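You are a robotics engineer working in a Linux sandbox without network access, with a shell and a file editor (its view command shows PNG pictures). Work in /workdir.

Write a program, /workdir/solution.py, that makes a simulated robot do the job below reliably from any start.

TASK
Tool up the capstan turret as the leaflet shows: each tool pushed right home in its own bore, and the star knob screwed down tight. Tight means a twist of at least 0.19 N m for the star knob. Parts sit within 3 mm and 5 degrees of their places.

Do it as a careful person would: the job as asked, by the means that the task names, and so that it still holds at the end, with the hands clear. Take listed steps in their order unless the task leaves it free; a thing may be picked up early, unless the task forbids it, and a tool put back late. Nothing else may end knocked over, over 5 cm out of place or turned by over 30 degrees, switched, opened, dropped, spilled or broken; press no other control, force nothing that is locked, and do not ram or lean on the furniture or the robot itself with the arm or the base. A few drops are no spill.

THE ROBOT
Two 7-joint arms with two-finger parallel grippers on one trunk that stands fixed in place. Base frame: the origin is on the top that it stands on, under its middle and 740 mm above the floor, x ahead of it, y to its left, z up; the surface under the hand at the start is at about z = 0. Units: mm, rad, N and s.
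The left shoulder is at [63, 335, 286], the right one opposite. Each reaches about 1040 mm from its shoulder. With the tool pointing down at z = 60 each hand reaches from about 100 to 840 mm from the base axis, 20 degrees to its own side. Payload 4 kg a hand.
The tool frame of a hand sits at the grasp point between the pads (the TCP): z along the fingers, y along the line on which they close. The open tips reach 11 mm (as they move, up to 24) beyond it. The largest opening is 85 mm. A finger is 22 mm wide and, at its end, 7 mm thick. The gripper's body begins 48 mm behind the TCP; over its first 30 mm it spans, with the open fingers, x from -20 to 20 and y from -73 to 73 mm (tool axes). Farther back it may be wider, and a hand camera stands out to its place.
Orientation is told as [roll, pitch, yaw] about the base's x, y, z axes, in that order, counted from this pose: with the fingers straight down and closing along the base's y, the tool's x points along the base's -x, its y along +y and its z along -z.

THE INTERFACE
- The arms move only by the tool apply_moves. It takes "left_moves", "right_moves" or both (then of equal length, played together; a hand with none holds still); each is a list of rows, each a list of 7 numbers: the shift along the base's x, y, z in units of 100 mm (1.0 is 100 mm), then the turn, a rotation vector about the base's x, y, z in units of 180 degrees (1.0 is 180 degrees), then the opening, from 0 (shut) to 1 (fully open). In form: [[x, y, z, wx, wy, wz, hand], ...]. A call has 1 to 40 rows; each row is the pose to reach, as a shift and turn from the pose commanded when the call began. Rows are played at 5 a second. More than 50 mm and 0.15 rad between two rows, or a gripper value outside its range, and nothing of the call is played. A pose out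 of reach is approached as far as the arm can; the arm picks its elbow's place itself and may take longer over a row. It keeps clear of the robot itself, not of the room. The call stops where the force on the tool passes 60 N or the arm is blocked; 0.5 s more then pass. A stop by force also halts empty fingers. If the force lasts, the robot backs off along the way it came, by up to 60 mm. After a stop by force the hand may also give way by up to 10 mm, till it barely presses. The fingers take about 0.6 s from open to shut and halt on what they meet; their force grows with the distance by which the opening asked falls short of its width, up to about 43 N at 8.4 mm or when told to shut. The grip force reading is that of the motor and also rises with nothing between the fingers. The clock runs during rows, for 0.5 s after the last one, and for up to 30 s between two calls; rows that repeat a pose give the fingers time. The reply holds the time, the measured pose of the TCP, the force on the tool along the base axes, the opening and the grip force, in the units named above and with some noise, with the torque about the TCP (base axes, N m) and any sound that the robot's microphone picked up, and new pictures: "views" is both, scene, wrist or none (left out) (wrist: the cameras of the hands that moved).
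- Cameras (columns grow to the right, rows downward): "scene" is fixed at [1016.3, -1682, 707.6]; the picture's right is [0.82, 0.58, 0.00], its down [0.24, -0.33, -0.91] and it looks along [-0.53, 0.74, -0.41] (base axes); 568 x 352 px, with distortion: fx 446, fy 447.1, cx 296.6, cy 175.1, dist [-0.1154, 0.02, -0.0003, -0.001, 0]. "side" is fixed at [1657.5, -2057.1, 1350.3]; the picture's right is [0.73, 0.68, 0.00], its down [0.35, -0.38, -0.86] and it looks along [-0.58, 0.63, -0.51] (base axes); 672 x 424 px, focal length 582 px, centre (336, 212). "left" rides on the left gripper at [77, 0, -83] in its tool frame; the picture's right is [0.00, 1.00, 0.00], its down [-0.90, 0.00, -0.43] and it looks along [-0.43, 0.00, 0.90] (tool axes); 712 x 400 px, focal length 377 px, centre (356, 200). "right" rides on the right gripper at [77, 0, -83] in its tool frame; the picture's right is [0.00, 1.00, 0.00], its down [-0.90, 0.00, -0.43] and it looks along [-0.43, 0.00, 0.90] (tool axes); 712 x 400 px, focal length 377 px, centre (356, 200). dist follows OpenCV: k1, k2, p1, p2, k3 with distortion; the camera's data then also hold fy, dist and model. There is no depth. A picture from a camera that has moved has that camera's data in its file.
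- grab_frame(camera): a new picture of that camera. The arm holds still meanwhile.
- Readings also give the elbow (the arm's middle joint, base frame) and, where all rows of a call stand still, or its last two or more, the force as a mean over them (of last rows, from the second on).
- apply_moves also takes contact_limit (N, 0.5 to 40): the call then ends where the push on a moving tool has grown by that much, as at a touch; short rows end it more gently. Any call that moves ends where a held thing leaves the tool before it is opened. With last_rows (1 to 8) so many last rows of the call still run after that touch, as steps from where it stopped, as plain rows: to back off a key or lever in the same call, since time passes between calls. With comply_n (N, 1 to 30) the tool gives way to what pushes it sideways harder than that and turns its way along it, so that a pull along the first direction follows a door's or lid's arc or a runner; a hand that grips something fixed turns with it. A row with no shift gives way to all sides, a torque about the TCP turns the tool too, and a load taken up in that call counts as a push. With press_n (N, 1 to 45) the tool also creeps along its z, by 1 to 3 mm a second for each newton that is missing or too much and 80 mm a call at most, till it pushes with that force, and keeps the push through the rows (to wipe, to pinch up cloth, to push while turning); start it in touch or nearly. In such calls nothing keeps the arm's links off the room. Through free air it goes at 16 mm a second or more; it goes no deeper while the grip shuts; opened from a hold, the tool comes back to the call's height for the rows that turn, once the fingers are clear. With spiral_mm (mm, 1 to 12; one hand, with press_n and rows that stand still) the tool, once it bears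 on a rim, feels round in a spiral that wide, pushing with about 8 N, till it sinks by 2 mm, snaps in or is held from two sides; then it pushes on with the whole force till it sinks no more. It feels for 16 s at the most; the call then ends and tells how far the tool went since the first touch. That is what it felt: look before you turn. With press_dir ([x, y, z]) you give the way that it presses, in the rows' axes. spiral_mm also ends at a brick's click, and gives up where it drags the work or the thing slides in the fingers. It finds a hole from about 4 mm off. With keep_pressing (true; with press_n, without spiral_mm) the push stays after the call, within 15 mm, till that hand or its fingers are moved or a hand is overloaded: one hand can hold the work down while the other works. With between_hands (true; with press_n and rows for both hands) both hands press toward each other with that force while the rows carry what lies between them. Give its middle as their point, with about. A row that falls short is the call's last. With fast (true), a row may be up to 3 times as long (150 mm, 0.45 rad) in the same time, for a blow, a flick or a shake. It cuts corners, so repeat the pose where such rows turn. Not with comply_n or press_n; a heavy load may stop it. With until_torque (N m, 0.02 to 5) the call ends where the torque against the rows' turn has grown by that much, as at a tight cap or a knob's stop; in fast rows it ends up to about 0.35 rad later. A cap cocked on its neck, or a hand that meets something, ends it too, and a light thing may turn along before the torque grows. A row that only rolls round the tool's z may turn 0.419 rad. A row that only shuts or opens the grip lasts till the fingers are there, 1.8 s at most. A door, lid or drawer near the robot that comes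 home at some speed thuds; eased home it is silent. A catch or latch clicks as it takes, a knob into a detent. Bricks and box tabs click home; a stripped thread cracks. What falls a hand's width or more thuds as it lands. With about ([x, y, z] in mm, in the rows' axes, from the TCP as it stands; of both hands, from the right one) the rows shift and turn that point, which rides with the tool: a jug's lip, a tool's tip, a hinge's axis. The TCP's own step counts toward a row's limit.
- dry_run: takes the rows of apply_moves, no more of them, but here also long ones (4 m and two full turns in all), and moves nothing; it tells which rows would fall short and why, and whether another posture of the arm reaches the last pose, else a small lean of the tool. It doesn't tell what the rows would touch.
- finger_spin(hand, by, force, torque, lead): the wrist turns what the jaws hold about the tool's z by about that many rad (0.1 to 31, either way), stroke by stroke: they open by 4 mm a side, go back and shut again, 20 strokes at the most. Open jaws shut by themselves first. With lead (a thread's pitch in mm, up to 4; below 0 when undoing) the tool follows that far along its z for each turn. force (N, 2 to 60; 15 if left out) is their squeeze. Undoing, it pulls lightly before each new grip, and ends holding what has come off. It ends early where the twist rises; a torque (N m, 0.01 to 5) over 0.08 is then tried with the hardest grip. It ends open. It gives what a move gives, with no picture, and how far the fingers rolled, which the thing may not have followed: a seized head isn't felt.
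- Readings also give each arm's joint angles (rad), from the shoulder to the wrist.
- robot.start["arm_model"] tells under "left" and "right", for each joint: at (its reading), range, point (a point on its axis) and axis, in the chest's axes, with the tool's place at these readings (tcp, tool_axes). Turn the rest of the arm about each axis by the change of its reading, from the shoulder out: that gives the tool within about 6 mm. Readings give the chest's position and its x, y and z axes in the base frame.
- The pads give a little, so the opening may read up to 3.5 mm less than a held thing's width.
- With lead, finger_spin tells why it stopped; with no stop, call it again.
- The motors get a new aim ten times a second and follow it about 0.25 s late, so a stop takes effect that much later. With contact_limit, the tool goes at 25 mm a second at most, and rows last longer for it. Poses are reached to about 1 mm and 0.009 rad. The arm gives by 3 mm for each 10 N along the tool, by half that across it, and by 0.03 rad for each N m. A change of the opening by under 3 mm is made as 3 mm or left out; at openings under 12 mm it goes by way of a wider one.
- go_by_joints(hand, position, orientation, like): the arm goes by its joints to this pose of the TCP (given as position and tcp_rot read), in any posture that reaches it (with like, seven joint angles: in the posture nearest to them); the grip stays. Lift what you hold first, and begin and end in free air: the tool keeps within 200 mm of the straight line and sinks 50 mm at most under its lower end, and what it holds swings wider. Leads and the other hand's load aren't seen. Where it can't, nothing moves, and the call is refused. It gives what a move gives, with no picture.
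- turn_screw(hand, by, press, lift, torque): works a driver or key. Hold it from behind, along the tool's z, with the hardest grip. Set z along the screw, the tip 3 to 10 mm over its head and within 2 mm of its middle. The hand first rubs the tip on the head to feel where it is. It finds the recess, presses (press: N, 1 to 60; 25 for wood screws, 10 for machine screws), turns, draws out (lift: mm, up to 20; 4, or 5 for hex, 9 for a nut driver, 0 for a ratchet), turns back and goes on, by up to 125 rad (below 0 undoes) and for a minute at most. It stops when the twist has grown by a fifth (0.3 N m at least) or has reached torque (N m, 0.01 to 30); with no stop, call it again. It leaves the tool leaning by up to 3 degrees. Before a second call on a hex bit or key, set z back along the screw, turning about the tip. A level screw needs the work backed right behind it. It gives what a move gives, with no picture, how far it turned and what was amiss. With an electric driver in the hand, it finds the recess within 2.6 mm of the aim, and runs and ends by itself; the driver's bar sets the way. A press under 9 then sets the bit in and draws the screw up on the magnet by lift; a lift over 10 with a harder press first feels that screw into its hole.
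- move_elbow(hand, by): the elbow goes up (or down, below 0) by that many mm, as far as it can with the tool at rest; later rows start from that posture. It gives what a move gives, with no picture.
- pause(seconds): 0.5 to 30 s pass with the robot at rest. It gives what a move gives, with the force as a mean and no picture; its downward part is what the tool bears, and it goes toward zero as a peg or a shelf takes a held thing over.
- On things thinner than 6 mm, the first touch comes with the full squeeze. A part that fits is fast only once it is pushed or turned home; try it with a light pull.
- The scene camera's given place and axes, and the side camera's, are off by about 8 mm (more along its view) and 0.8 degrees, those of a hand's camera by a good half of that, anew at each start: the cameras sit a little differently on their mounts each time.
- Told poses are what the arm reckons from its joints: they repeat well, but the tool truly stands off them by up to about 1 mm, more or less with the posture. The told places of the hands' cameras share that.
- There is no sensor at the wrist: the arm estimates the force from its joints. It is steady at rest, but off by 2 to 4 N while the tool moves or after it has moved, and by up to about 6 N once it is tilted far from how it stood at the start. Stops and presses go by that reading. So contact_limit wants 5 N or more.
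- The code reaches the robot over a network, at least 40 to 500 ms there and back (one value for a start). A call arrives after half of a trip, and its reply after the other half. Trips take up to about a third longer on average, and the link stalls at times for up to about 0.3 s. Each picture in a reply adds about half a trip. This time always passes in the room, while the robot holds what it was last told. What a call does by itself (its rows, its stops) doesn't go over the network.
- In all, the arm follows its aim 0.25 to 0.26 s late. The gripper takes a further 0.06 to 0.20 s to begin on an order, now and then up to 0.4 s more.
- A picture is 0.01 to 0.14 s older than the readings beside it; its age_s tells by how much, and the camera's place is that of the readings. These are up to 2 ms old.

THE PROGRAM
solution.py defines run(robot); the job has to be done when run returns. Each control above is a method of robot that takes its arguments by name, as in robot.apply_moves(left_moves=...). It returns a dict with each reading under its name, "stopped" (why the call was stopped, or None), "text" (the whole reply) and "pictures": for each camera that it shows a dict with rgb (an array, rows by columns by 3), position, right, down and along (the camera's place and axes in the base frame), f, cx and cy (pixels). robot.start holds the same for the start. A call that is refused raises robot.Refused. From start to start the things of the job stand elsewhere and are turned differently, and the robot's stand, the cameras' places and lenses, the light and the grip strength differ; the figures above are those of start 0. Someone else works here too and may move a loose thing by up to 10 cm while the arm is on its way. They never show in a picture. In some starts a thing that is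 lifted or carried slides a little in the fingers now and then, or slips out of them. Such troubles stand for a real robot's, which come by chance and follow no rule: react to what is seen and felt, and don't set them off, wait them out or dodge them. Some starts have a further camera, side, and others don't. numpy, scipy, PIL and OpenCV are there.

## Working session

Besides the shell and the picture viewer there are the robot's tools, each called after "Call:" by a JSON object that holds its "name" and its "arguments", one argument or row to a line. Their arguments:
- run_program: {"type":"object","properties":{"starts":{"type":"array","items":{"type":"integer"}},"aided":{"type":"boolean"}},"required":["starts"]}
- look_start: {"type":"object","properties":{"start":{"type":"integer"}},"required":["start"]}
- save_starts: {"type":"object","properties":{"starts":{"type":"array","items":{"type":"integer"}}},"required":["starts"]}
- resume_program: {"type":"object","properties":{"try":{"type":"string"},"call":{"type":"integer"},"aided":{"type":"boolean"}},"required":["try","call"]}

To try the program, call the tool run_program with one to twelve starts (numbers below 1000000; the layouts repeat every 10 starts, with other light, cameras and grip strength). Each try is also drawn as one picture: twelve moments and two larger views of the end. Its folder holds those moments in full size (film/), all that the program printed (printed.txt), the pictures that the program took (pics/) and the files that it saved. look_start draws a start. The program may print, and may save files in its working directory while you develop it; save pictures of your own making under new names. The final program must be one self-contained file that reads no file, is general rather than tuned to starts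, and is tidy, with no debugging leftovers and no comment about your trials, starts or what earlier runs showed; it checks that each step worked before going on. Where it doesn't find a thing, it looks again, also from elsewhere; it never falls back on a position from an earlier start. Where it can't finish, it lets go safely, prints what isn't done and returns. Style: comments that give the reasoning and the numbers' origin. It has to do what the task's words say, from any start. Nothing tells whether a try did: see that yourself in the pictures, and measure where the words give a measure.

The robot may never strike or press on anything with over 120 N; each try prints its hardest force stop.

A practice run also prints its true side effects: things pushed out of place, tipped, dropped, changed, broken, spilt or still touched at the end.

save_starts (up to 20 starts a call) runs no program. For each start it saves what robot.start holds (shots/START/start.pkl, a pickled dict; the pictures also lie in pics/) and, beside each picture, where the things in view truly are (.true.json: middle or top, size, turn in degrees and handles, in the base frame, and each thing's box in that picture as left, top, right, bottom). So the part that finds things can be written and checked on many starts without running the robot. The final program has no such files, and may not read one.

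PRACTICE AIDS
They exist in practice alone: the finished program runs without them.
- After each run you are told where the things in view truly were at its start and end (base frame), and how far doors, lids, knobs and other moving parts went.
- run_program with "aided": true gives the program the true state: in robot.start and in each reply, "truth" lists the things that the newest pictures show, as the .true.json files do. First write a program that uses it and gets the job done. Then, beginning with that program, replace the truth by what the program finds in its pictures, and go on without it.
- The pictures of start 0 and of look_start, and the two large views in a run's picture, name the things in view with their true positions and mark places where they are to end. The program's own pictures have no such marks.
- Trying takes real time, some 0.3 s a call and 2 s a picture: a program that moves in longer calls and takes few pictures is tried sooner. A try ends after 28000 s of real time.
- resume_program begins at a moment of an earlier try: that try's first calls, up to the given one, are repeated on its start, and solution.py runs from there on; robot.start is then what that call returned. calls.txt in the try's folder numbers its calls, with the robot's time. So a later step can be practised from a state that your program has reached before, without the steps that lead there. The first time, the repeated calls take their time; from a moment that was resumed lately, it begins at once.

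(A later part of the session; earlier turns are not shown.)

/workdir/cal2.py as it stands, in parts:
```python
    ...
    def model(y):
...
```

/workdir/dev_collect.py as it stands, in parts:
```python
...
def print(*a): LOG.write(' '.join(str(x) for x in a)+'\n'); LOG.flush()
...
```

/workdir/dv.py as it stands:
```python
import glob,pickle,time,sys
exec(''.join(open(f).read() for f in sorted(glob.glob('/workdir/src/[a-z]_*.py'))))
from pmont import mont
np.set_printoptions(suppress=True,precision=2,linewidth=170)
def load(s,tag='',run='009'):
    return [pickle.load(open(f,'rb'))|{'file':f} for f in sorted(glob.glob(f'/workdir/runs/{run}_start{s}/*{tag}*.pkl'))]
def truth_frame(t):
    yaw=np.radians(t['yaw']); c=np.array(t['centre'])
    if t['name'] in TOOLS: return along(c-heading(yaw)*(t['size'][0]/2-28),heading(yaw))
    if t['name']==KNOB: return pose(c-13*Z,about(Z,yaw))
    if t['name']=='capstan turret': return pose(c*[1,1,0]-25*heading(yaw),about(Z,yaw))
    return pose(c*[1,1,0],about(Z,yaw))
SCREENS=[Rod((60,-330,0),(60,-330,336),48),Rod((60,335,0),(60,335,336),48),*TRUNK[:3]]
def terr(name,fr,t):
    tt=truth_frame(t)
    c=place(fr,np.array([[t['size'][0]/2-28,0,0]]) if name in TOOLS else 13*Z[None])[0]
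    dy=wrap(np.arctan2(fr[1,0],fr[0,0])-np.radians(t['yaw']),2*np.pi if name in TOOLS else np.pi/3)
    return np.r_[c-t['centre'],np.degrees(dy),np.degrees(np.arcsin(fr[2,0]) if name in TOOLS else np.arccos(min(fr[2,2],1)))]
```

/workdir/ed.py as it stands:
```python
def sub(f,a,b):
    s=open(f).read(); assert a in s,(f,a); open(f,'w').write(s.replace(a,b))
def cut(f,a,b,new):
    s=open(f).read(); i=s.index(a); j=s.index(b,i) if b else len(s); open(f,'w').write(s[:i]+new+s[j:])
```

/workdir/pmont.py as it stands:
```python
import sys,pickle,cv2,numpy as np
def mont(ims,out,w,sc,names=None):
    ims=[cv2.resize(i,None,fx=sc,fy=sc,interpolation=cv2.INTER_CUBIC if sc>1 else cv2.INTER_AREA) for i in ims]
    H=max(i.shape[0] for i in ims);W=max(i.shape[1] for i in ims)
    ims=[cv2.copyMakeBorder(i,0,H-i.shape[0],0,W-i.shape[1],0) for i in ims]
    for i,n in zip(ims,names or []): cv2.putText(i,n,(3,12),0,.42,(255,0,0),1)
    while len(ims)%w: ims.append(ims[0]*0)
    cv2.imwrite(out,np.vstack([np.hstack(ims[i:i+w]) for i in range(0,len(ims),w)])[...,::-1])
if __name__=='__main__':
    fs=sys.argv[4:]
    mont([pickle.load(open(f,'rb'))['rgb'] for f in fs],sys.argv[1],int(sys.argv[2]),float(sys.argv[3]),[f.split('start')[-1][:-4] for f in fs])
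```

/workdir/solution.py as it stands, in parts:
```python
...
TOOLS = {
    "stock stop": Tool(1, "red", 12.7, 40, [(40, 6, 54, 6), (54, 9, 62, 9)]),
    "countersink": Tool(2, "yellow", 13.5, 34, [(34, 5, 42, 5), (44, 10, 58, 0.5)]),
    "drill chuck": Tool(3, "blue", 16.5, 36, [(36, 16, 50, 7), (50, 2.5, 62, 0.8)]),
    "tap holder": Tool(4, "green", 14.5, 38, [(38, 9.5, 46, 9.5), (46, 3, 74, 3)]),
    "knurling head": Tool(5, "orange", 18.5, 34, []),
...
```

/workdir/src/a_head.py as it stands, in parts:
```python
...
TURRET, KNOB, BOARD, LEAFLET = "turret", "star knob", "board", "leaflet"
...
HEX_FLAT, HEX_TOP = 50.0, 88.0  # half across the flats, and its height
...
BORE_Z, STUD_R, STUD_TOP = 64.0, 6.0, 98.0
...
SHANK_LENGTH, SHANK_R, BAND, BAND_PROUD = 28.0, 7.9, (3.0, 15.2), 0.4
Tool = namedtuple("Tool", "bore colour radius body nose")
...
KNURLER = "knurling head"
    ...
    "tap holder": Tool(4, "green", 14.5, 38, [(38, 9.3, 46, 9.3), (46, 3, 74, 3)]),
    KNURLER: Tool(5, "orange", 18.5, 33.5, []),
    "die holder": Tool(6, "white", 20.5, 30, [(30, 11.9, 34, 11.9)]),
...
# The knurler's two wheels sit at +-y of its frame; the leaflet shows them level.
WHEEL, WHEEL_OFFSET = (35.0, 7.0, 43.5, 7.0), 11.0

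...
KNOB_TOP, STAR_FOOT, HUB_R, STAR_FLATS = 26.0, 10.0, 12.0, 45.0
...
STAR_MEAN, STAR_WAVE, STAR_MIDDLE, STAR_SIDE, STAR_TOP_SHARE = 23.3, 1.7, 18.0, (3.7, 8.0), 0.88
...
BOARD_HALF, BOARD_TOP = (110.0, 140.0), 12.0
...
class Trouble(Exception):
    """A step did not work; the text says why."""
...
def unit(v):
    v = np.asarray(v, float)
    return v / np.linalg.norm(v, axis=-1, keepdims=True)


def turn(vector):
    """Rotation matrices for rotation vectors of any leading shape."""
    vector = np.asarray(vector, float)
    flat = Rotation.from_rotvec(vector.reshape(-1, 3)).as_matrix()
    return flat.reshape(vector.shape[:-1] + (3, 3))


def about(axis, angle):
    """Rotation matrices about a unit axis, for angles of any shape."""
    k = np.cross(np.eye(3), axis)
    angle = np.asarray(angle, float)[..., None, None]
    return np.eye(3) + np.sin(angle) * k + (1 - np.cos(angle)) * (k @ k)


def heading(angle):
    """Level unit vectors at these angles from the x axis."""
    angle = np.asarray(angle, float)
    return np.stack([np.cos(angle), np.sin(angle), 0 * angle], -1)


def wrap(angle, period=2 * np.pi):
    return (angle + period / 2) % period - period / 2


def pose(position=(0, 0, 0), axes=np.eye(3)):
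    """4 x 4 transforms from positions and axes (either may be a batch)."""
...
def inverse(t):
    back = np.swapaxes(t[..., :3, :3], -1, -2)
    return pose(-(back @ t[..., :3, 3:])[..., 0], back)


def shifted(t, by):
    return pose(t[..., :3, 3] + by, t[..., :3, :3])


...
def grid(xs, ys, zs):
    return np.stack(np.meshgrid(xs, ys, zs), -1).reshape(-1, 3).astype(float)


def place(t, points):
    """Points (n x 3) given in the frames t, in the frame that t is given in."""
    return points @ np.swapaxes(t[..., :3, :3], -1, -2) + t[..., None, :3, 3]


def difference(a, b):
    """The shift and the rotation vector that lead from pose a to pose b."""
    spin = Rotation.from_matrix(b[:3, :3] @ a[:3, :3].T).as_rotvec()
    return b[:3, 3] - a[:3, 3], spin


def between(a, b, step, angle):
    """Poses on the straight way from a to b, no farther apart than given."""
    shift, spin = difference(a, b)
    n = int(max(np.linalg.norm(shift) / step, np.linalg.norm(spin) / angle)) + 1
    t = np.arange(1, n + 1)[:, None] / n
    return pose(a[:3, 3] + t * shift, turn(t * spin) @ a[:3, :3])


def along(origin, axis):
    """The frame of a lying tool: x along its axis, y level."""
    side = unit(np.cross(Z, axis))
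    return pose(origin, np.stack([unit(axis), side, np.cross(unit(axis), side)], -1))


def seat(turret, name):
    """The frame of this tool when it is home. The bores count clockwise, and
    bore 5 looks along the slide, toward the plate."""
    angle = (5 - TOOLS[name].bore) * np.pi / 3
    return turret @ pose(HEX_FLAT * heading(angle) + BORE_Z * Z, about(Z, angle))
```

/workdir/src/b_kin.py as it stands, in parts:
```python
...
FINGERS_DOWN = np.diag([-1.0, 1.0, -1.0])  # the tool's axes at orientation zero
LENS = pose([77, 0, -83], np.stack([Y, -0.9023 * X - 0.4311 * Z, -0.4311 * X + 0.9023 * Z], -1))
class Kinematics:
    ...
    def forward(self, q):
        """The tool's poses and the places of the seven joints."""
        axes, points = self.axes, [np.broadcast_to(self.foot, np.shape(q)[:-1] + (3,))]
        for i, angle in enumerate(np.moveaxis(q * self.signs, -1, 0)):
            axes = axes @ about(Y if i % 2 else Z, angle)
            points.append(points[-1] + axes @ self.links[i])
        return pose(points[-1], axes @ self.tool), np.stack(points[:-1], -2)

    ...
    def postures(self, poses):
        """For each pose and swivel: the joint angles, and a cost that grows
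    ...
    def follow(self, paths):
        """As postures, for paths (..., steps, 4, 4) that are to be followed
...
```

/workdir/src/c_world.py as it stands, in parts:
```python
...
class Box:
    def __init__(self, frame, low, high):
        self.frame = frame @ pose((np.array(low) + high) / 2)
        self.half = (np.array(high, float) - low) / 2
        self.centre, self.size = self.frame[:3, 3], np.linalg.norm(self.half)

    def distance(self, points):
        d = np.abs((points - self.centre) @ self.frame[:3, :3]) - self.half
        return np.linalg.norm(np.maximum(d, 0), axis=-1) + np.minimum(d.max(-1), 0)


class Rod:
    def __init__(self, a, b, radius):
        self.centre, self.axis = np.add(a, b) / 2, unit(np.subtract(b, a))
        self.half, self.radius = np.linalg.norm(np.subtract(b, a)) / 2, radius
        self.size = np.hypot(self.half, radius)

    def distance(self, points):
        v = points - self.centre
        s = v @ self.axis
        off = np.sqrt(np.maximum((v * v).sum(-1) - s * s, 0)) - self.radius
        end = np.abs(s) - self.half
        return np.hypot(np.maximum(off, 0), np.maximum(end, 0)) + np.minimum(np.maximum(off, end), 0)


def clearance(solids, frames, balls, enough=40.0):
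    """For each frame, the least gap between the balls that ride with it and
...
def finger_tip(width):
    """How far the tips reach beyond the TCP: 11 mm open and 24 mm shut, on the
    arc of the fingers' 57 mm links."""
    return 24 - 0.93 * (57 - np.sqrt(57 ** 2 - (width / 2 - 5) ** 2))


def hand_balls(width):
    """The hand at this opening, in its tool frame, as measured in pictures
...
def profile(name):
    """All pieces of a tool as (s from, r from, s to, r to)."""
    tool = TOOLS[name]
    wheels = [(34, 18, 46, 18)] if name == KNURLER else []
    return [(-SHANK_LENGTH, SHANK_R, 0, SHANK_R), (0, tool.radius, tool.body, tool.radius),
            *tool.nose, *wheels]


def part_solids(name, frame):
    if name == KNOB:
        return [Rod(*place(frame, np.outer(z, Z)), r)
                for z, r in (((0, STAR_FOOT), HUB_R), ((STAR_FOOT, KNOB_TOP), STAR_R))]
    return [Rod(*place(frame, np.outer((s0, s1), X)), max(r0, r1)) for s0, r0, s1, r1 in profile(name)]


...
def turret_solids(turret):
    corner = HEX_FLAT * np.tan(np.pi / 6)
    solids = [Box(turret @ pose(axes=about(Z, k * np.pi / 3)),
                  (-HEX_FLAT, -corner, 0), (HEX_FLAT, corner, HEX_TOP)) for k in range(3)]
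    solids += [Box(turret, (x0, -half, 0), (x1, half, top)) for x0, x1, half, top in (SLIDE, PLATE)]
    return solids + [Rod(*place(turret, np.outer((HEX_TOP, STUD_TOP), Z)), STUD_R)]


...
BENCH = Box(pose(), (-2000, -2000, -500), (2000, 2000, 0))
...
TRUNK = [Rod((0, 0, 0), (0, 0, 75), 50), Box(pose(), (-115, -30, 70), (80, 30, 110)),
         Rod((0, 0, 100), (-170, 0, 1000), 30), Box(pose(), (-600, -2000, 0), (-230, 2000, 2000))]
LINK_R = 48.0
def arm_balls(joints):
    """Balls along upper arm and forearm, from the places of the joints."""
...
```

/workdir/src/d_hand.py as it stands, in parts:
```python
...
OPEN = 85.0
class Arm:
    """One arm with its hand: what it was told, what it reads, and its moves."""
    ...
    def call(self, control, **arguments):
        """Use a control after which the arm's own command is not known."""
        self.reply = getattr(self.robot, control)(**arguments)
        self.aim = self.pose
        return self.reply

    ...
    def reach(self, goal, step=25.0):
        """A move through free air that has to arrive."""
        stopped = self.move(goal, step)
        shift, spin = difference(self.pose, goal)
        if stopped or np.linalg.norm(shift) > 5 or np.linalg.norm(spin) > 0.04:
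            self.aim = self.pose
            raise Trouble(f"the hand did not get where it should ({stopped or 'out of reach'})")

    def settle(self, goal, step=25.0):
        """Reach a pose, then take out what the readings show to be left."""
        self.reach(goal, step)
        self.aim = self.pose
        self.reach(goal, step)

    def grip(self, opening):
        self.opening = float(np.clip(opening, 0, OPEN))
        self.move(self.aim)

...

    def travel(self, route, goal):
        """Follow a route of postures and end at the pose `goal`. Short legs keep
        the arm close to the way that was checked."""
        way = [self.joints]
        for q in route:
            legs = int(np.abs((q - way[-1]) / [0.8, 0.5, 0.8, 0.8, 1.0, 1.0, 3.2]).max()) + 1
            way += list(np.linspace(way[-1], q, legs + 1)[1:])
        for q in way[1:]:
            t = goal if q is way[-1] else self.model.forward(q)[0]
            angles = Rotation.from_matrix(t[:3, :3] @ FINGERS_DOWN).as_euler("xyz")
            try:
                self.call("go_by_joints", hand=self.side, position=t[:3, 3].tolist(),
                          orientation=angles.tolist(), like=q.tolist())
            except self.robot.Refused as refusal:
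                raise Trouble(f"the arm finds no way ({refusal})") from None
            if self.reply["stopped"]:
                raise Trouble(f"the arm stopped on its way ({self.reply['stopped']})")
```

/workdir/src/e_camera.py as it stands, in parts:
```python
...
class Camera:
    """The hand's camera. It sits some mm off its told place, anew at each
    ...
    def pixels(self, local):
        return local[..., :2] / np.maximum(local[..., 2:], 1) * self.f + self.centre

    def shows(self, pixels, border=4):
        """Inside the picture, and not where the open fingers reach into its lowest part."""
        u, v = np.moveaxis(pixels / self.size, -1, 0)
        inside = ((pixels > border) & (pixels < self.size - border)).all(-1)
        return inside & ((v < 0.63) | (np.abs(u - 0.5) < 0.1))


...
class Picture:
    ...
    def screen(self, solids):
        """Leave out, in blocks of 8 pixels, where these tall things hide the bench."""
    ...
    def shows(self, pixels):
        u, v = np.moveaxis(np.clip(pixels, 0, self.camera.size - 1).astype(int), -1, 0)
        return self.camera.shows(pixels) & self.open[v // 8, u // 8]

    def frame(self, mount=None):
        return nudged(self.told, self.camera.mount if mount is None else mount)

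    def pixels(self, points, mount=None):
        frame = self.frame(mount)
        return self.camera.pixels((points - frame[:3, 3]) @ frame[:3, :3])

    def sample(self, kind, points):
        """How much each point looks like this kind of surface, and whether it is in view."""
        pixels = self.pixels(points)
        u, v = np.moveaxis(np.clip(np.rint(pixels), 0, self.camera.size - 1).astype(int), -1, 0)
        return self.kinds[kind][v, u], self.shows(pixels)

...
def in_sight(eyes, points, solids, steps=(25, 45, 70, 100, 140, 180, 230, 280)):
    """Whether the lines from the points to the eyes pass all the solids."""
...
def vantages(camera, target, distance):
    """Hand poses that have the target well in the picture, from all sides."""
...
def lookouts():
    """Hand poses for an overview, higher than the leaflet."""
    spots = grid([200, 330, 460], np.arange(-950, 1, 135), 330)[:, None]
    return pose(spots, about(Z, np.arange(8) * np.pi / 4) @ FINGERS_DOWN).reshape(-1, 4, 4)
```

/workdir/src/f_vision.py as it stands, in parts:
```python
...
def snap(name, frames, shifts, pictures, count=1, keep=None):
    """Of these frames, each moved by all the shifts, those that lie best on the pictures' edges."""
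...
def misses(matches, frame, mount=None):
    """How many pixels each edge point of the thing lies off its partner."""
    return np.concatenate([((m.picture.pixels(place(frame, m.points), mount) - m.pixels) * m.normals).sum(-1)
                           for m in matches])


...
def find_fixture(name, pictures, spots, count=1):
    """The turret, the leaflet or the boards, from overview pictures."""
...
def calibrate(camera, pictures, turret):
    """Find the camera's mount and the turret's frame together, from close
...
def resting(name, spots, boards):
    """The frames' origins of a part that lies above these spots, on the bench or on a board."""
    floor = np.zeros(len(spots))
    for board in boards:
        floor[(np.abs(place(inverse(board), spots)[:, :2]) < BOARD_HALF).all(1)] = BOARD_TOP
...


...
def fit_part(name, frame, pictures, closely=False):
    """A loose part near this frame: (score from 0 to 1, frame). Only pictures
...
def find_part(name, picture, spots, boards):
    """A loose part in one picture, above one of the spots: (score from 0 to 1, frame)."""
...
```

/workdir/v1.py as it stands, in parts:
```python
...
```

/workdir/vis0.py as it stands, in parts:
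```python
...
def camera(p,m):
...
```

View /workdir/tmp/knurling.png

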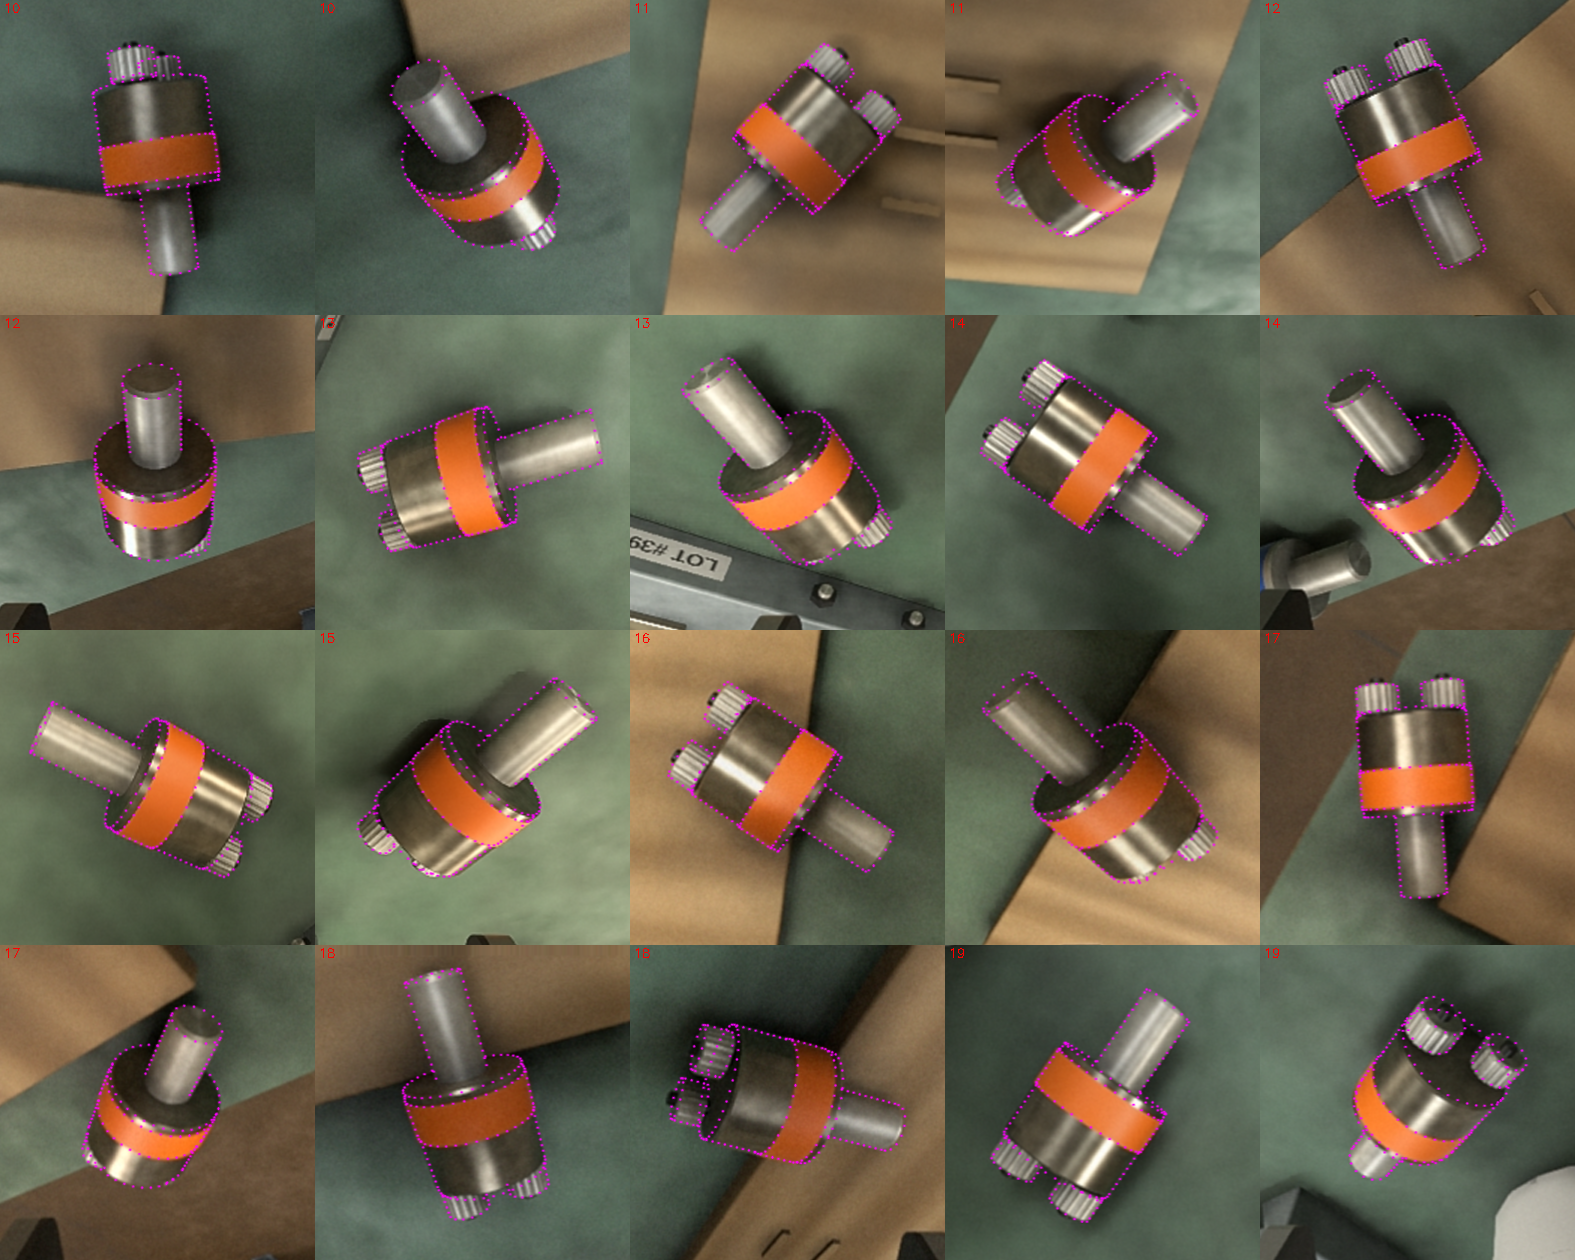

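```bash
cd /workdir && cat > v8.py <<'E'
exec(open('v1.py').read().split("if __name__")[0])
F=pickle.load(open('tmp/fix.pkl','rb')); R=pickle.load(open('tmp/parts.pkl','rb')); name=KNURLER; S=[]
for s in (11,12,13,14,15,16,17,19):
    D=load(s,'knurling'); D0=load(s,'00_survey')[0]; cam=Camera(D0); Picture(D0,cam,[]); cam.mount=F[s]['mount']; P=[Picture(d,cam,SCREENS) for d in D]
    S.append((R[name,s][0],P))
def ev(g,show=False):
    global WHEEL,WHEEL_OFFSET,BAND_PROUD
    WHEEL=(g[0],g[1],g[2],g[1]); WHEEL_OFFSET=g[3]; TOOLS[name]=TOOLS[name]._replace(radius=g[4],body=g[5]); BAND_PROUD=g[6]-g[4]
    fs=[fit(name,fr,P,[5,5,4,.2,.1,.1],(1.2,.7)) for fr,P in S]
    if show: print(np.array([(f.frame[2,3]-18.5,np.degrees(f.frame[2,0]),np.degrees(wrap(np.arctan2(f.frame[2,1],f.frame[2,2]),np.pi)),f.support) for f in fs]).T)
    return np.mean([np.mean(np.concatenate([m.clear for m in f.matches])/(1+misses(f.matches,f.frame)**2/.5)) for f in fs])
g=np.array([35,7,43.5,11,18.5,33.5,18.9]); best=ev(g,True)
for st in (.6,.3,.3):
    for i in range(7):
        for d in (st,-st):
            while True:
                h=g.copy(); h[i]+=d; v=ev(h)
                if v<=best: break
                g,best=h,v
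    print(g,best)
ev(g,True)
E
python v8.py
```

```text
[[11.25 12.34  0.46  0.37 -0.59 12.56  0.43  0.11]
 [-0.94 -1.74 -0.65 -1.39 -1.23 -0.19 -1.21 -0.14]
 [-1.    3.73 -1.01  0.68 -2.12 -3.38 -1.15 -0.06]
 [ 0.57  0.49  0.62  0.65  0.64  0.63  0.68  0.58]]
[34.4  7.  42.9 11.  18.5 31.7 18.9] 0.5231157437805076
[34.4  7.  42.9 11.  18.8 31.4 19.2] 0.535766800248533
[34.4  7.  42.9 11.  18.8 31.7 19.2] 0.5387406022479808
[[10.98 11.97  0.33  0.17 -0.38 12.38  0.17 -0.09]
 [ 0.3  -0.42  0.01 -0.06 -0.23 -0.2  -0.26  0.02]
 [-1.32  5.56 -0.55  0.45 -0.44 -0.34 -0.82 -0.26]
 [ 0.63  0.51  0.67  0.71  0.7   0.66  0.67  0.65]]
```

```bash
cd /workdir && python - <<'E'
from ed import *
sub('src/a_head.py','Tool(5, "orange", 18.5, 33.5, [])','Tool(5, "orange", 18.6, 31.7, [])')
sub('src/a_head.py','(35.0, 7.0, 43.5, 7.0), 11.0','(34.4, 7.0, 42.9, 7.0), 11.0')
sub('src/c_world.py','[(34, 18, 46, 18)]','[(32, 18, 46, 18)]')
sub('src/c_world.py','Rod((0, 0, 100), (-170, 0, 1000), 30)','Rod((-25, 0, 150), (-170, 0, 1000), 55)')
cut('src/d_hand.py','    def settle','    def grip','''    def settle(self, goal):
        """Reach a pose, then take out what the readings show to be left."""
        for _ in range(3):
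            self.reach(goal)
            self.aim = self.pose
            shift, spin = difference(self.aim, goal)
            if np.linalg.norm(shift) < 0.3 and np.linalg.norm(spin) < 0.003:
                break

''')
cut('src/d_hand.py','    def travel',None,'''    def travel(self, posture, goal, solids, balls):
        """Go to the pose `goal` in this posture, in short legs that keep the arm
        close to the way that was checked. False where there is no way."""
        route, way = self.route(posture, solids, balls), [self.joints]
        for q in route or []:
            legs = int(np.abs((q - way[-1]) / [0.8, 0.5, 0.8, 0.8, 1.0, 1.0, 3.2]).max()) + 1
            way += list(np.linspace(way[-1], q, legs + 1)[1:])
        for q in way[1:]:
            t = goal if q is way[-1] else self.model.forward(q)[0]
            angles = Rotation.from_matrix(t[:3, :3] @ FINGERS_DOWN).as_euler("xyz")
            try:
                self.call("go_by_joints", hand=self.side, position=t[:3, 3].tolist(),
                          orientation=angles.tolist(), like=q.tolist())
            except self.robot.Refused:  # the robot is warier of itself than this model
                return False
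            if self.reply["stopped"]:
                raise Trouble(f"the arm stopped on its way ({self.reply['stopped']})")
        return route is not None

    def rate(self, paths, solids, balls, need):
        """For paths of poses (n, steps, 4, 4): a cost, infinite where the arm
        can't follow or comes within `need` mm of a solid, and the first posture."""
        q, cost = self.model.follow(paths)
        tall = [solid for solid in solids if solid.tall]
        some = np.flatnonzero(np.isfinite(cost).any(1))
        if len(some):
            gap = clearance(solids + [self.column], paths[some], balls).min(1)
            cost[some] += np.where(gap >= need, 12 / (np.maximum(gap, need) + 4), np.inf)[:, None]
        fine = np.isfinite(cost)
        if fine.any():
            links = arm_balls(self.model.forward(q[fine][:, [0, -1]])[1])
            gap = np.min([solid.distance(links).min((-1, -2)) for solid in tall], 0) - LINK_R
            cost[fine] += np.where(gap > 10, 12 / np.maximum(gap, 10), np.inf)
        best = np.arange(len(cost)), cost.argmin(1)
        return cost[best], q[best][:, 0]


''')
sub('src/c_world.py',"self.centre, self.size = self.frame[:3, 3], np.linalg.norm(self.half)","self.centre = self.frame[:3, 3]\n        self.tall = self.centre[2] + np.abs(self.frame[2, :3]) @ self.half > 200")
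sub('src/c_world.py',"        self.size = np.hypot(self.half, radius)","        self.tall = max(a[2], b[2]) > 200")
E
cat > src/g_scout.py <<'E'
# -------------------------------------------------------------------- looking

# The part of the bench that the right hand reaches: from x, to x, from y, to y.
REACH = (-20, 520, -1170, 230)
# Loose things on a board stand up to 53 mm high, and may not be where they were.
CLUTTER = Box(pose(), (-2000, -2000, 0), (2000, 2000, 55))
SEEN, SURE = 0.3, 0.42  # scores of a part that may be there, and of one that is


def bench_spots(step, x_from=REACH[0]):
    return grid(np.arange(x_from, REACH[1], step), np.arange(*REACH[2:], step), 0)


def middle(name, frame):
    return place(frame, (9 * X if name in TOOLS else STAR_MIDDLE * Z)[None])[0]


def levelled(name, frame, boards):
    """A part that is measured to lie nearly flat on the bench or a board does so exactly."""
    rest = resting(name, frame[None, :3, 3], boards)[0]
    rest[2] = min((rest[2] - BOARD_TOP, rest[2], rest[2] + BOARD_TOP), key=lambda z: abs(z - frame[2, 3]))
    axis = frame[:3, 0 if name in TOOLS else 2]
    spin = np.cross(axis, unit(axis * [1, 1, 0]) if name in TOOLS else Z * np.sign(axis[2]))
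    if np.linalg.norm(spin) < 0.022 and abs(rest[2] - frame[2, 3]) < 1.6:
        return pose(rest, turn(spin) @ frame[:3, :3])
    return frame


class Scout:
    """Looks with the right hand's camera and keeps what is known of the bench."""

    def __init__(self, robot, arm, other):
        self.robot, self.arm, self.other = robot, arm, other
        self.camera = Camera(robot.start["pictures"][arm.side])
        self.turret, self.leaflets, self.boards = None, [], []
        self.loose, self.mounted = {}, {}  # frames in the base frame, and in the turret's
        self.overview = []
        self.lookouts = lookouts()

    def screens(self):
        """What stands high enough to hide a part from above."""
        return [self.arm.column, self.other.column, *TRUNK[:3], *map(leaflet_solid, self.leaflets)]

    def solids(self, without=()):
        solids = [BENCH, *TRUNK, *self.other.solids(), *map(leaflet_solid, self.leaflets)]
        solids += [Box(board, (*np.negative(BOARD_HALF), 0), (*BOARD_HALF, BOARD_TOP)) for board in self.boards]
        frames = dict(self.loose)
        if self.turret is not None and TURRET not in without:
            solids += turret_solids(self.turret)
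            frames |= {name: self.turret @ frame for name, frame in self.mounted.items()}
        return solids + [solid for name, frame in frames.items() if name not in without
                         for solid in part_solids(name, frame)]

    def shoot(self):
        data = self.robot.grab_frame(camera=self.arm.side)["pictures"][self.arm.side]
        return Picture(data, self.camera, self.screens())

    def go(self, hands, costs):
        """Bring the open hand to the best of these poses that it can get to."""
        solids, balls = self.solids() + [CLUTTER], hand_balls(OPEN)
        cost, q = self.arm.rate(hands[:, None], solids, balls, 20)
        cost += costs + 0.25 * np.abs(q - self.arm.joints) @ [1, 1, 1, 1, 1, 1, 0.4]
        for i in np.argsort(cost)[:25]:
            if np.isfinite(cost[i]) and self.arm.travel(q[i], hands[i], solids, balls):
                return i
        raise Trouble("the hand finds no place to look from")

    def sweep(self, cells, want, most):
        """Yield pictures from above, each of as many wanted cells as can be."""
        eyes = self.lookouts @ LENS
        local = place(inverse(eyes), cells)
        seen = self.camera.shows(self.camera.pixels(local), 30) & (np.linalg.norm(local, axis=-1) < 600)
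        seen &= in_sight(eyes[:, None, :3, 3], cells, self.screens())
        seen[~np.isfinite(self.arm.model.postures(self.lookouts)[1].min(1))] = False
        for _ in range(most):
            gain = seen @ want
            i = self.go(self.lookouts, -8 * gain / gain.max())
            want = np.where(seen[i], want / 20, want)
            seen[i] = False
            yield self.shoot()

    def view(self, target, distance, earlier=(), side=0 * Z, turned=False):
        """A close picture, from another side than the earlier ones. A steep one
        is best, for the bench glares at a slant."""
        hands = vantages(self.camera, target, distance)
        eyes = (hands @ LENS)[:, :3, 3]
        sides, others = unit(eyes - target), self.screens()
        if not turned and self.turret is not None:
            others += turret_solids(self.turret)
        costs = 6 * np.abs(sides[:, 2] - 0.9) - 3 * sides @ side
        for offset in np.vstack([0 * Z, 30 * heading(np.arange(4) * np.pi / 2)]):
            costs += 3 * ~in_sight(eyes, target + offset + 20 * Z * turned, others)
        for picture in earlier:
            apart = np.linalg.norm(sides - unit(picture.told[:3, 3] - target), axis=1)
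            costs += 6 * np.clip(1 - apart / 0.75, 0, 1)
            if turned:  # the mount shows only between pictures with the hand turned
                costs += 4 * np.clip(hands[:, :3, 1] @ picture.told[:3, 0], 0, 1)
        self.go(hands, costs)
        return self.shoot()

    def survey(self):
        """Find the turret and all that lies about, and calibrate the camera."""
        cells = bench_spots(42, -80) + 20 * Z
        for count, picture in enumerate(self.sweep(cells, np.ones(len(cells)), 20), 1):
            self.overview.append(picture)
            if count >= 9 and self._find_turret():
                break
        else:
            raise Trouble("the turret is not to be found")
        self.boards = find_fixture(BOARD, self.overview, bench_spots(14, 100), 2)
        self._find_leaflet()
        for picture in self.overview:
            picture.screen(self.screens())
        best = dict.fromkeys([*TOOLS, KNOB], SURE)
        for name in best:
            for picture in self.overview:
                score, frame = find_part(name, picture, self.spots(name), self.boards)
                if score > best[name]:
                    best[name], self.loose[name] = score, frame

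    def _find_leaflet(self):
        spots = grid(np.arange(-120, 140, 10), np.arange(-1100, -100, 12), 0)
        self.leaflets = find_fixture(LEAFLET, self.overview, spots)

    def _find_turret(self):
        self._find_leaflet()
        for frame in find_fixture(TURRET, self.overview, bench_spots(10, 60)):
            self.turret, close = frame, []
            for _ in range(5):
                close.append(self.view(frame[:3, 3] + 70 * Z, 220, close, turned=True))
            self.turret, support = calibrate(self.camera, close, frame)
            self.overview += close
            if support > 0.55:
                return True
        self.turret = None
        return False

    def spots(self, name, around=None, radius=135, wrong=()):
        """Where a loose part may lie: not in the turret, nor where another part lies."""
        spots = bench_spots(4)
        if around is not None:
            spots = spots[np.linalg.norm((spots - around)[:, :2], axis=1) < radius]
        taken = turret_solids(self.turret) + [Rod(at - 50 * Z, at + 50 * Z, 15) for at in wrong]
        if name == KNOB:  # any dark body passes for it at a glance
            taken += [solid for other, frame in self.loose.items() if other != KNOB
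                      for solid in part_solids(other, frame)[:2]]
        return spots[np.min([solid.distance(spots + 22 * Z) for solid in taken], 0) > 3]

    def search(self, name, around, wrong):
        """Look all over the bench for a part, first about where it last was."""
        cells = bench_spots(42) + 20 * Z
        want = np.ones(len(cells))
        if around is not None:
            want += 30 * np.exp(-(np.linalg.norm(cells - around, axis=1) / 130) ** 2)
        best = 0, None
        for picture in self.sweep(cells, want, 18):
            found = find_part(name, picture, self.spots(name, wrong=wrong), self.boards)
            best = max(best, found, key=lambda f: f[0])
            if best[0] > SURE + 0.05:
                break
        if best[0] < SEEN:
            raise Trouble(f"the {name} is not to be found")
        self.loose[name] = best[1]

    def notice(self, picture, around, without):
        """Keep track of the other loose parts that a close picture shows."""
        for name in [*TOOLS, KNOB]:
            if name != without and name not in self.mounted:
                score, frame = find_part(name, picture, self.spots(name, around), self.boards)
                known = self.loose.get(name)
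                if score > SURE + 0.05 and (known is None or np.linalg.norm(
                        middle(name, frame) - middle(name, known)) > 6):
                    self.loose[name] = frame

    def locate(self, name, around=None):
        """A loose part's frame, closely, from two fresh pictures that agree."""
        wrong = []
        for _ in range(4):
            if name not in self.loose:
                self.search(name, around, wrong[1:])
            taken, last = [], None
            for _ in range(4):
                around = middle(name, self.loose[name])
                # The knurler's wheels show how it has rolled, but only from the front.
                taken.append(self.view(around, 190, taken[-2:], self.loose[name][:3, 0] * (name == KNURLER)))
                self.notice(taken[-1], around, name)
                score, frame = find_part(name, taken[-1], self.spots(name, around), self.boards)
                if score < SEEN - 0.05:
                    if last is None and len(taken) > 1:
                        break
                    continue
                self.loose[name] = frame
                if last is not None:
                    score, frame = fit_part(name, frame, [last, taken[-1]], closely=True)
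                    if score > SURE - 0.05:
                        self.loose[name] = levelled(name, frame, self.boards)
                        return self.loose[name]
                last = taken[-1]
            wrong.append(middle(name, self.loose.pop(name)))
        raise Trouble(f"the {name} can't be made out")

    def refit_turret(self):
        """Look at the turret anew, from two sides, after it has been moved."""
        close = []
        for _ in range(4):
            close.append(self.view(self.turret[:3, 3] + 70 * Z, 230, close, turned=True))
            turns = self.turret @ pose(axes=about(Z, np.radians(np.arange(-24, 25, 2))))
            steps = np.arange(-20, 21, 2)
            found = fit(TURRET, snap(TURRET, turns, grid(steps, steps, 0), close[-2:])[0], close[-2:], LEVEL)
            if len(close) > 1 and found.support > 0.5:
                self.turret = found.frame
                return close[-2:]
        raise Trouble("the turret can't be made out")

    def bare(self, points, pictures):
        """Whether some picture shows the green of the bench at these points."""
        samples = [picture.sample("bench", points) for picture in pictures]
        return np.max([value * shown for value, shown in samples], 0) > 0.5


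E
cat > src/h_plan.py <<'E'
# ------------------------------------------------------------------- planning
# A grasp is the frame of the held thing in the hand's tool frame.

HOVER = 85.0  # lifts what is held over the clutter
SLACK = 12.0  # how much wider than a thing the fingers are as they come and go
READY = 20.0  # the shank's end waits this far from the turret, where the camera sees past its edge

Plan = namedtuple("Plan", "grasp path posture")


def width_of(name):
    return {TURRET: 2 * STUD_R, KNOB: STAR_FLATS + 1}.get(name) or 2 * TOOLS[name].radius


def working_balls(name):
    """The hand, both shut on this thing and as far open as it gets beside it."""
    shut, wide = hand_balls(width_of(name)), hand_balls(width_of(name) + SLACK)
    return np.vstack([wide, shut[shut[:, 2] > finger_tip(width_of(name)) - 6]])


def leaning(hands):
    return np.arccos(np.clip(-hands[..., 2, 2], -1, 1))


def grasps(name, frame):
    """Ways to hold a thing that is at this frame, with their costs. The hand may
    tip about the line on which it closes; the pads hold all the same."""
    if name in TOOLS:
        # The pads must stay 9 mm clear of the shoulder, for the fingers' links
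        # to pass the turret. The camera is best on the shank's side.
        places = [s for s in (20, 25, 30) if s <= TOOLS[name].body - 8]
        options = (places, (7, 10, 13), np.arange(-48, 49, 8), np.arange(-24, 25, 12), (0, 180))
        s, depth, pitch, roll, yaw = (v.ravel() for v in np.meshgrid(*options))
        base = along(frame[:3, 3], frame[:3, 0]) @ pose(np.outer(s, X), about(X, np.radians(roll)))
        costs = (s - 20) / 10 + (13 - depth) / 5 + (roll / 24) ** 2 + yaw / 60
    else:
        options = ((5, 7), np.arange(-32, 33, 4), np.arange(0, 360, 15)) if name == TURRET else (
            (8, 12), np.arange(-48, 49, 8), np.arange(0, 360, 30))
        depth, pitch, yaw = (v.ravel() for v in np.meshgrid(*options))
        height = STUD_TOP - 1 if name == TURRET else STAR_MIDDLE
        base = frame @ pose(height * Z, about(Z, np.radians(yaw)))
        # Across the knob's flats each pad lies on two lobes; across its tips on one.
        costs, yaw = (depth.max() - depth) / 3 + 3 * (name == KNOB) * (yaw % 60 == 0), 0 * yaw
    axes = about(Y, np.radians(pitch)) @ about(Z, np.radians(yaw)) @ FINGERS_DOWN
    hands = base @ pose(axes=axes) @ pose(np.outer(depth - finger_tip(width_of(name)), Z))
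    return inverse(hands) @ frame, costs + (pitch / 25) ** 2


def descents(hands):
    """Paths from above down to these poses, along the plane of the pads."""
    across = hands[..., :3, 1]
    up = unit(Z - across * across[..., 2:])
    return np.stack([shifted(hands, up * height) for height in (HOVER, 40, 15, 0)], -3)


def insertions(hands, seats):
    """Down before the bore, in along it, and up again."""
    back = seats[..., :3, 0] * (SHANK_LENGTH + READY)
    halfway = shifted(hands, back / 2)[..., None, :, :]
    return np.concatenate([descents(shifted(hands, back)), halfway, descents(hands)[..., ::-1, :, :]], -3)


def screwings(hands, _):
    """Down onto the stud, with room for the strokes of the wrist to either side."""
    strokes = hands[..., None, :, :] @ pose(axes=about(Z, np.array([-0.5, -1, 0, 0.5, 1])))
    paths = np.concatenate([descents(hands), strokes], -3)
    return np.where(leaning(hands)[..., None, None, None] < 0.06, paths, pose(1e4 * Z))


def set_downs(hands, _):
    return descents(hands)


# Where a held thing may go: its frames there, their costs, and paths(hands, frames).
Goals = namedtuple("Goals", "frames costs paths")


def bore_goals(turret, name):
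    """A round tool may go in rolled any way; the knurler with its wheels level."""
    rolls = np.array([0, 180]) if name == KNURLER else np.arange(-48, 49, 12)
    return Goals(seat(turret, name) @ pose(axes=about(X, np.radians(rolls))), 0.0 * rolls, insertions)


def stud_goals(turret):
    spins = np.arange(12) * np.pi / 6
    return Goals(turret @ pose(HEX_TOP * Z, about(Z, spins)), 0 * spins, screwings)


def pair(arm, name, held, costs, goals, solids):
    """The best of these grasps for bringing a thing to one of the goals: the
    grasp's number, the goal's frame and the plan there. None if there is none."""
    hands = goals.frames @ inverse(held)[:, None]
    # A rolled hand dips one finger, which is worse than a tipped one.
    rough = costs[:, None] + goals.costs + leaning(hands) ** 2 + (hands[..., 2, 1] / 0.4) ** 2
    rough[(leaning(hands) > 1.25) | (np.abs(hands[..., 2, 1]) > 0.5)] = np.inf
    order = np.argsort(rough, axis=None)[:min(np.isfinite(rough).sum(), 3000)]
    for first in range(0, len(order), 150):
        i, j = np.unravel_index(order[first:first + 150], rough.shape)
        paths = goals.paths(hands[i, j], goals.frames[j])
        cost, q = arm.rate(paths, solids, working_balls(name), 2)
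        k = np.argmin(cost + rough[i, j])
        if np.isfinite(cost[k]):
            return i[k], goals.frames[j[k]], Plan(held[i[k]], paths[k], q[k])
    return None


def plan_pick(arm, name, frame, goals, solids, barred=()):
    """How to pick a part up so that it can be brought to one of the goals."""
    held, costs = grasps(name, frame)
    paths = descents(frame @ inverse(held))
    cost, q = arm.rate(paths, solids, working_balls(name), 2)
    for pose_ in barred:
        cost[np.linalg.norm(paths[:, -1, :3, :3] - pose_[:3, :3], axis=(1, 2)) < 0.25] = np.inf
    found = pair(arm, name, held, cost + costs, goals, solids)
    return found and Plan(held[found[0]], paths[found[0]], q[found[0]])


def plan_shove(arm, name, start, end, solids):
    """How to take hold of a thing, move it straight to `end` and leave it there."""
    held, costs = grasps(name, start)
    if name == KNOB:  # only its flats pass on a twist
        held, costs = held[costs < 3], costs[costs < 3]
    way = between(start, end, 40, 0.2) @ inverse(held)[:, None]
    paths = np.concatenate([descents(start @ inverse(held)), way, descents(way[:, -1])[:, -2::-1]], 1)
    cost, q = arm.rate(paths, solids, working_balls(name), 1.5)
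    k = np.argmin(cost + costs)
    return Plan(held[k], paths[k], q[k]) if np.isfinite(cost[k]) else None


def roomy(arm, turret, solids):
    """Whether the hand gets at all bores and the stud, when tipped 24 degrees at most."""
    solids = solids + turret_solids(turret)
    for name in [*TOOLS, KNOB]:
        goals = bore_goals(turret, name) if name in TOOLS else stud_goals(turret)
        held, costs = grasps(name, goals.frames[len(goals.frames) // 2 * (name != KNURLER)])
        if not pair(arm, name, held[costs < 1], costs[costs < 1], goals, solids):
            return False
    return True


E
cat > p1.py <<'E'
exec(open('dv.py').read())
F=pickle.load(open('tmp/fix.pkl','rb')); R=pickle.load(open('tmp/parts.pkl','rb'))
class Rb: pass
def scout(s):
    rb=Rb(); rb.start=pickle.load(open(f'shots/{s}/start.pkl','rb')); arm=Arm(rb,'right'); left=Arm(rb,'left')
    q,c=left.model.postures(pose([450,450,330],FINGERS_DOWN)); left.reply=dict(left.reply); left.reply['left_joint angles']=q[c.argmin()]
    sc=Scout(rb,arm,left); sc.turret=F[s]['turret']; sc.boards=F[s]['boards']; sc.leaflets=F[s]['leaflet'] if s!=18 else [pose([-51,-300,0],about(Z,-.07))]
    sc.loose={n:levelled(n,R[n,s][0],sc.boards) for n in [*TOOLS,KNOB]}
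    if s==10: sc.loose[KNOB]=pose([392,-335,12],about(Z,2.09))
    return sc
def desc(name,G):
    H=inverse(G); z=-H[:3,2]
    if name in TOOLS: return 'p%d r%d f%d'%(round(np.degrees(np.arcsin(z[0]))),round(np.degrees(np.arctan2(z[1],z[2]))),H[0,0]>0)
    return 'p%d y%d'%(round(np.degrees(np.arccos(min(z[2],1)))),round(np.degrees(np.arctan2(H[1,1],H[0,1])))%60)
if __name__=='__main__':
  for s in range(10,20):
    sc=scout(s); arm=sc.arm; t0=time.time(); loose=sc.loose; sc.loose={}; base=sc.solids([TURRET]); sc.loose=loose
    for d in range(0,200,20):
        if roomy(arm,shifted(sc.turret,d*X),base): break
    sc.turret=shifted(sc.turret,d*X); line='%d shift %d %.0fs: '%(s,d,time.time()-t0); t0=time.time()
    for n in sorted(TOOLS,key=lambda n:np.linalg.norm(loose[n][:3,3]-sc.turret[:3,3]))+[KNOB]:
        p=plan_pick(arm,n,sc.loose[n],bore_goals(sc.turret,n) if n in TOOLS else stud_goals(sc.turret),sc.solids([n]))
        line+=n[:5]+' '+(desc(n,p.grasp) if p else 'NONE')+' | '; del sc.loose[n]
        if n in TOOLS: sc.mounted[n]=seat(pose(),n)
    print(line,'%.0fs'%(time.time()-t0))
E
python p1.py
```

```text
10 shift 0 1s: count p0 r0 f0 | stock p0 r0 f0 | drill p8 r0 f0 | die h p0 r0 f0 | tap h p16 r0 f0 | knurl NONE | star  p0 y0 |  5s
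11 shift 0 1s: drill p0 r0 f0 | die h p0 r0 f0 | knurl p0 r-11 f0 | count p24 r0 f0 | stock p-16 r0 f0 | tap h NONE | star  p0 y0 |  3s
12 shift 0 1s: count p0 r0 f0 | drill p0 r0 f0 | tap h p8 r0 f0 | knurl p-8 r22 f0 | stock p-16 r-12 f0 | die h p0 r0 f0 | star  p0 y30 |  4s
13 shift 80 2s: knurl NONE | stock p0 r0 f0 | drill p0 r0 f0 | die h p0 r0 f0 | count p0 r0 f0 | tap h p-8 r0 f0 | star  p0 y0 |  4s
14 shift 0 1s: count p0 r0 f0 | tap h p0 r0 f0 | stock p0 r0 f0 | knurl p0 r0 f0 | die h p0 r12 f0 | drill p0 r12 f0 | star  p0 y0 |  7s
15 shift 0 1s: knurl p0 r178 f0 | die h p8 r0 f0 | drill p0 r0 f0 | stock p0 r0 f0 | count NONE | tap h NONE | star  NONE |  4s
16 shift 0 1s: drill p0 r0 f0 | die h p0 r0 f0 | count p-24 r0 f0 | knurl p0 r175 f0 | stock p0 r0 f0 | tap h p32 r0 f0 | star  p0 y0 |  4s
17 shift 0 1s: drill p0 r-12 f0 | stock p0 r0 f0 | knurl p-8 r11 f0 | count p8 r0 f0 | tap h p0 r0 f0 | die h p0 r-24 f0 | star  p0 y0 |  4s
18 shift 80 2s: stock p0 r0 f0 | knurl p0 r-12 f0 | tap h p0 r0 f0 | die h p0 r-12 f0 | count p0 r0 f0 | drill p-8 r0 f0 | star  p0 y30 |  4s
19 shift 60 2s: tap h p-8 r0 f0 | count NONE | knurl p32 r12 f0 | drill p0 r0 f0 | stock p0 r0 f0 | die h p0 r0 f0 | star  p0 y0 |  4s
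```

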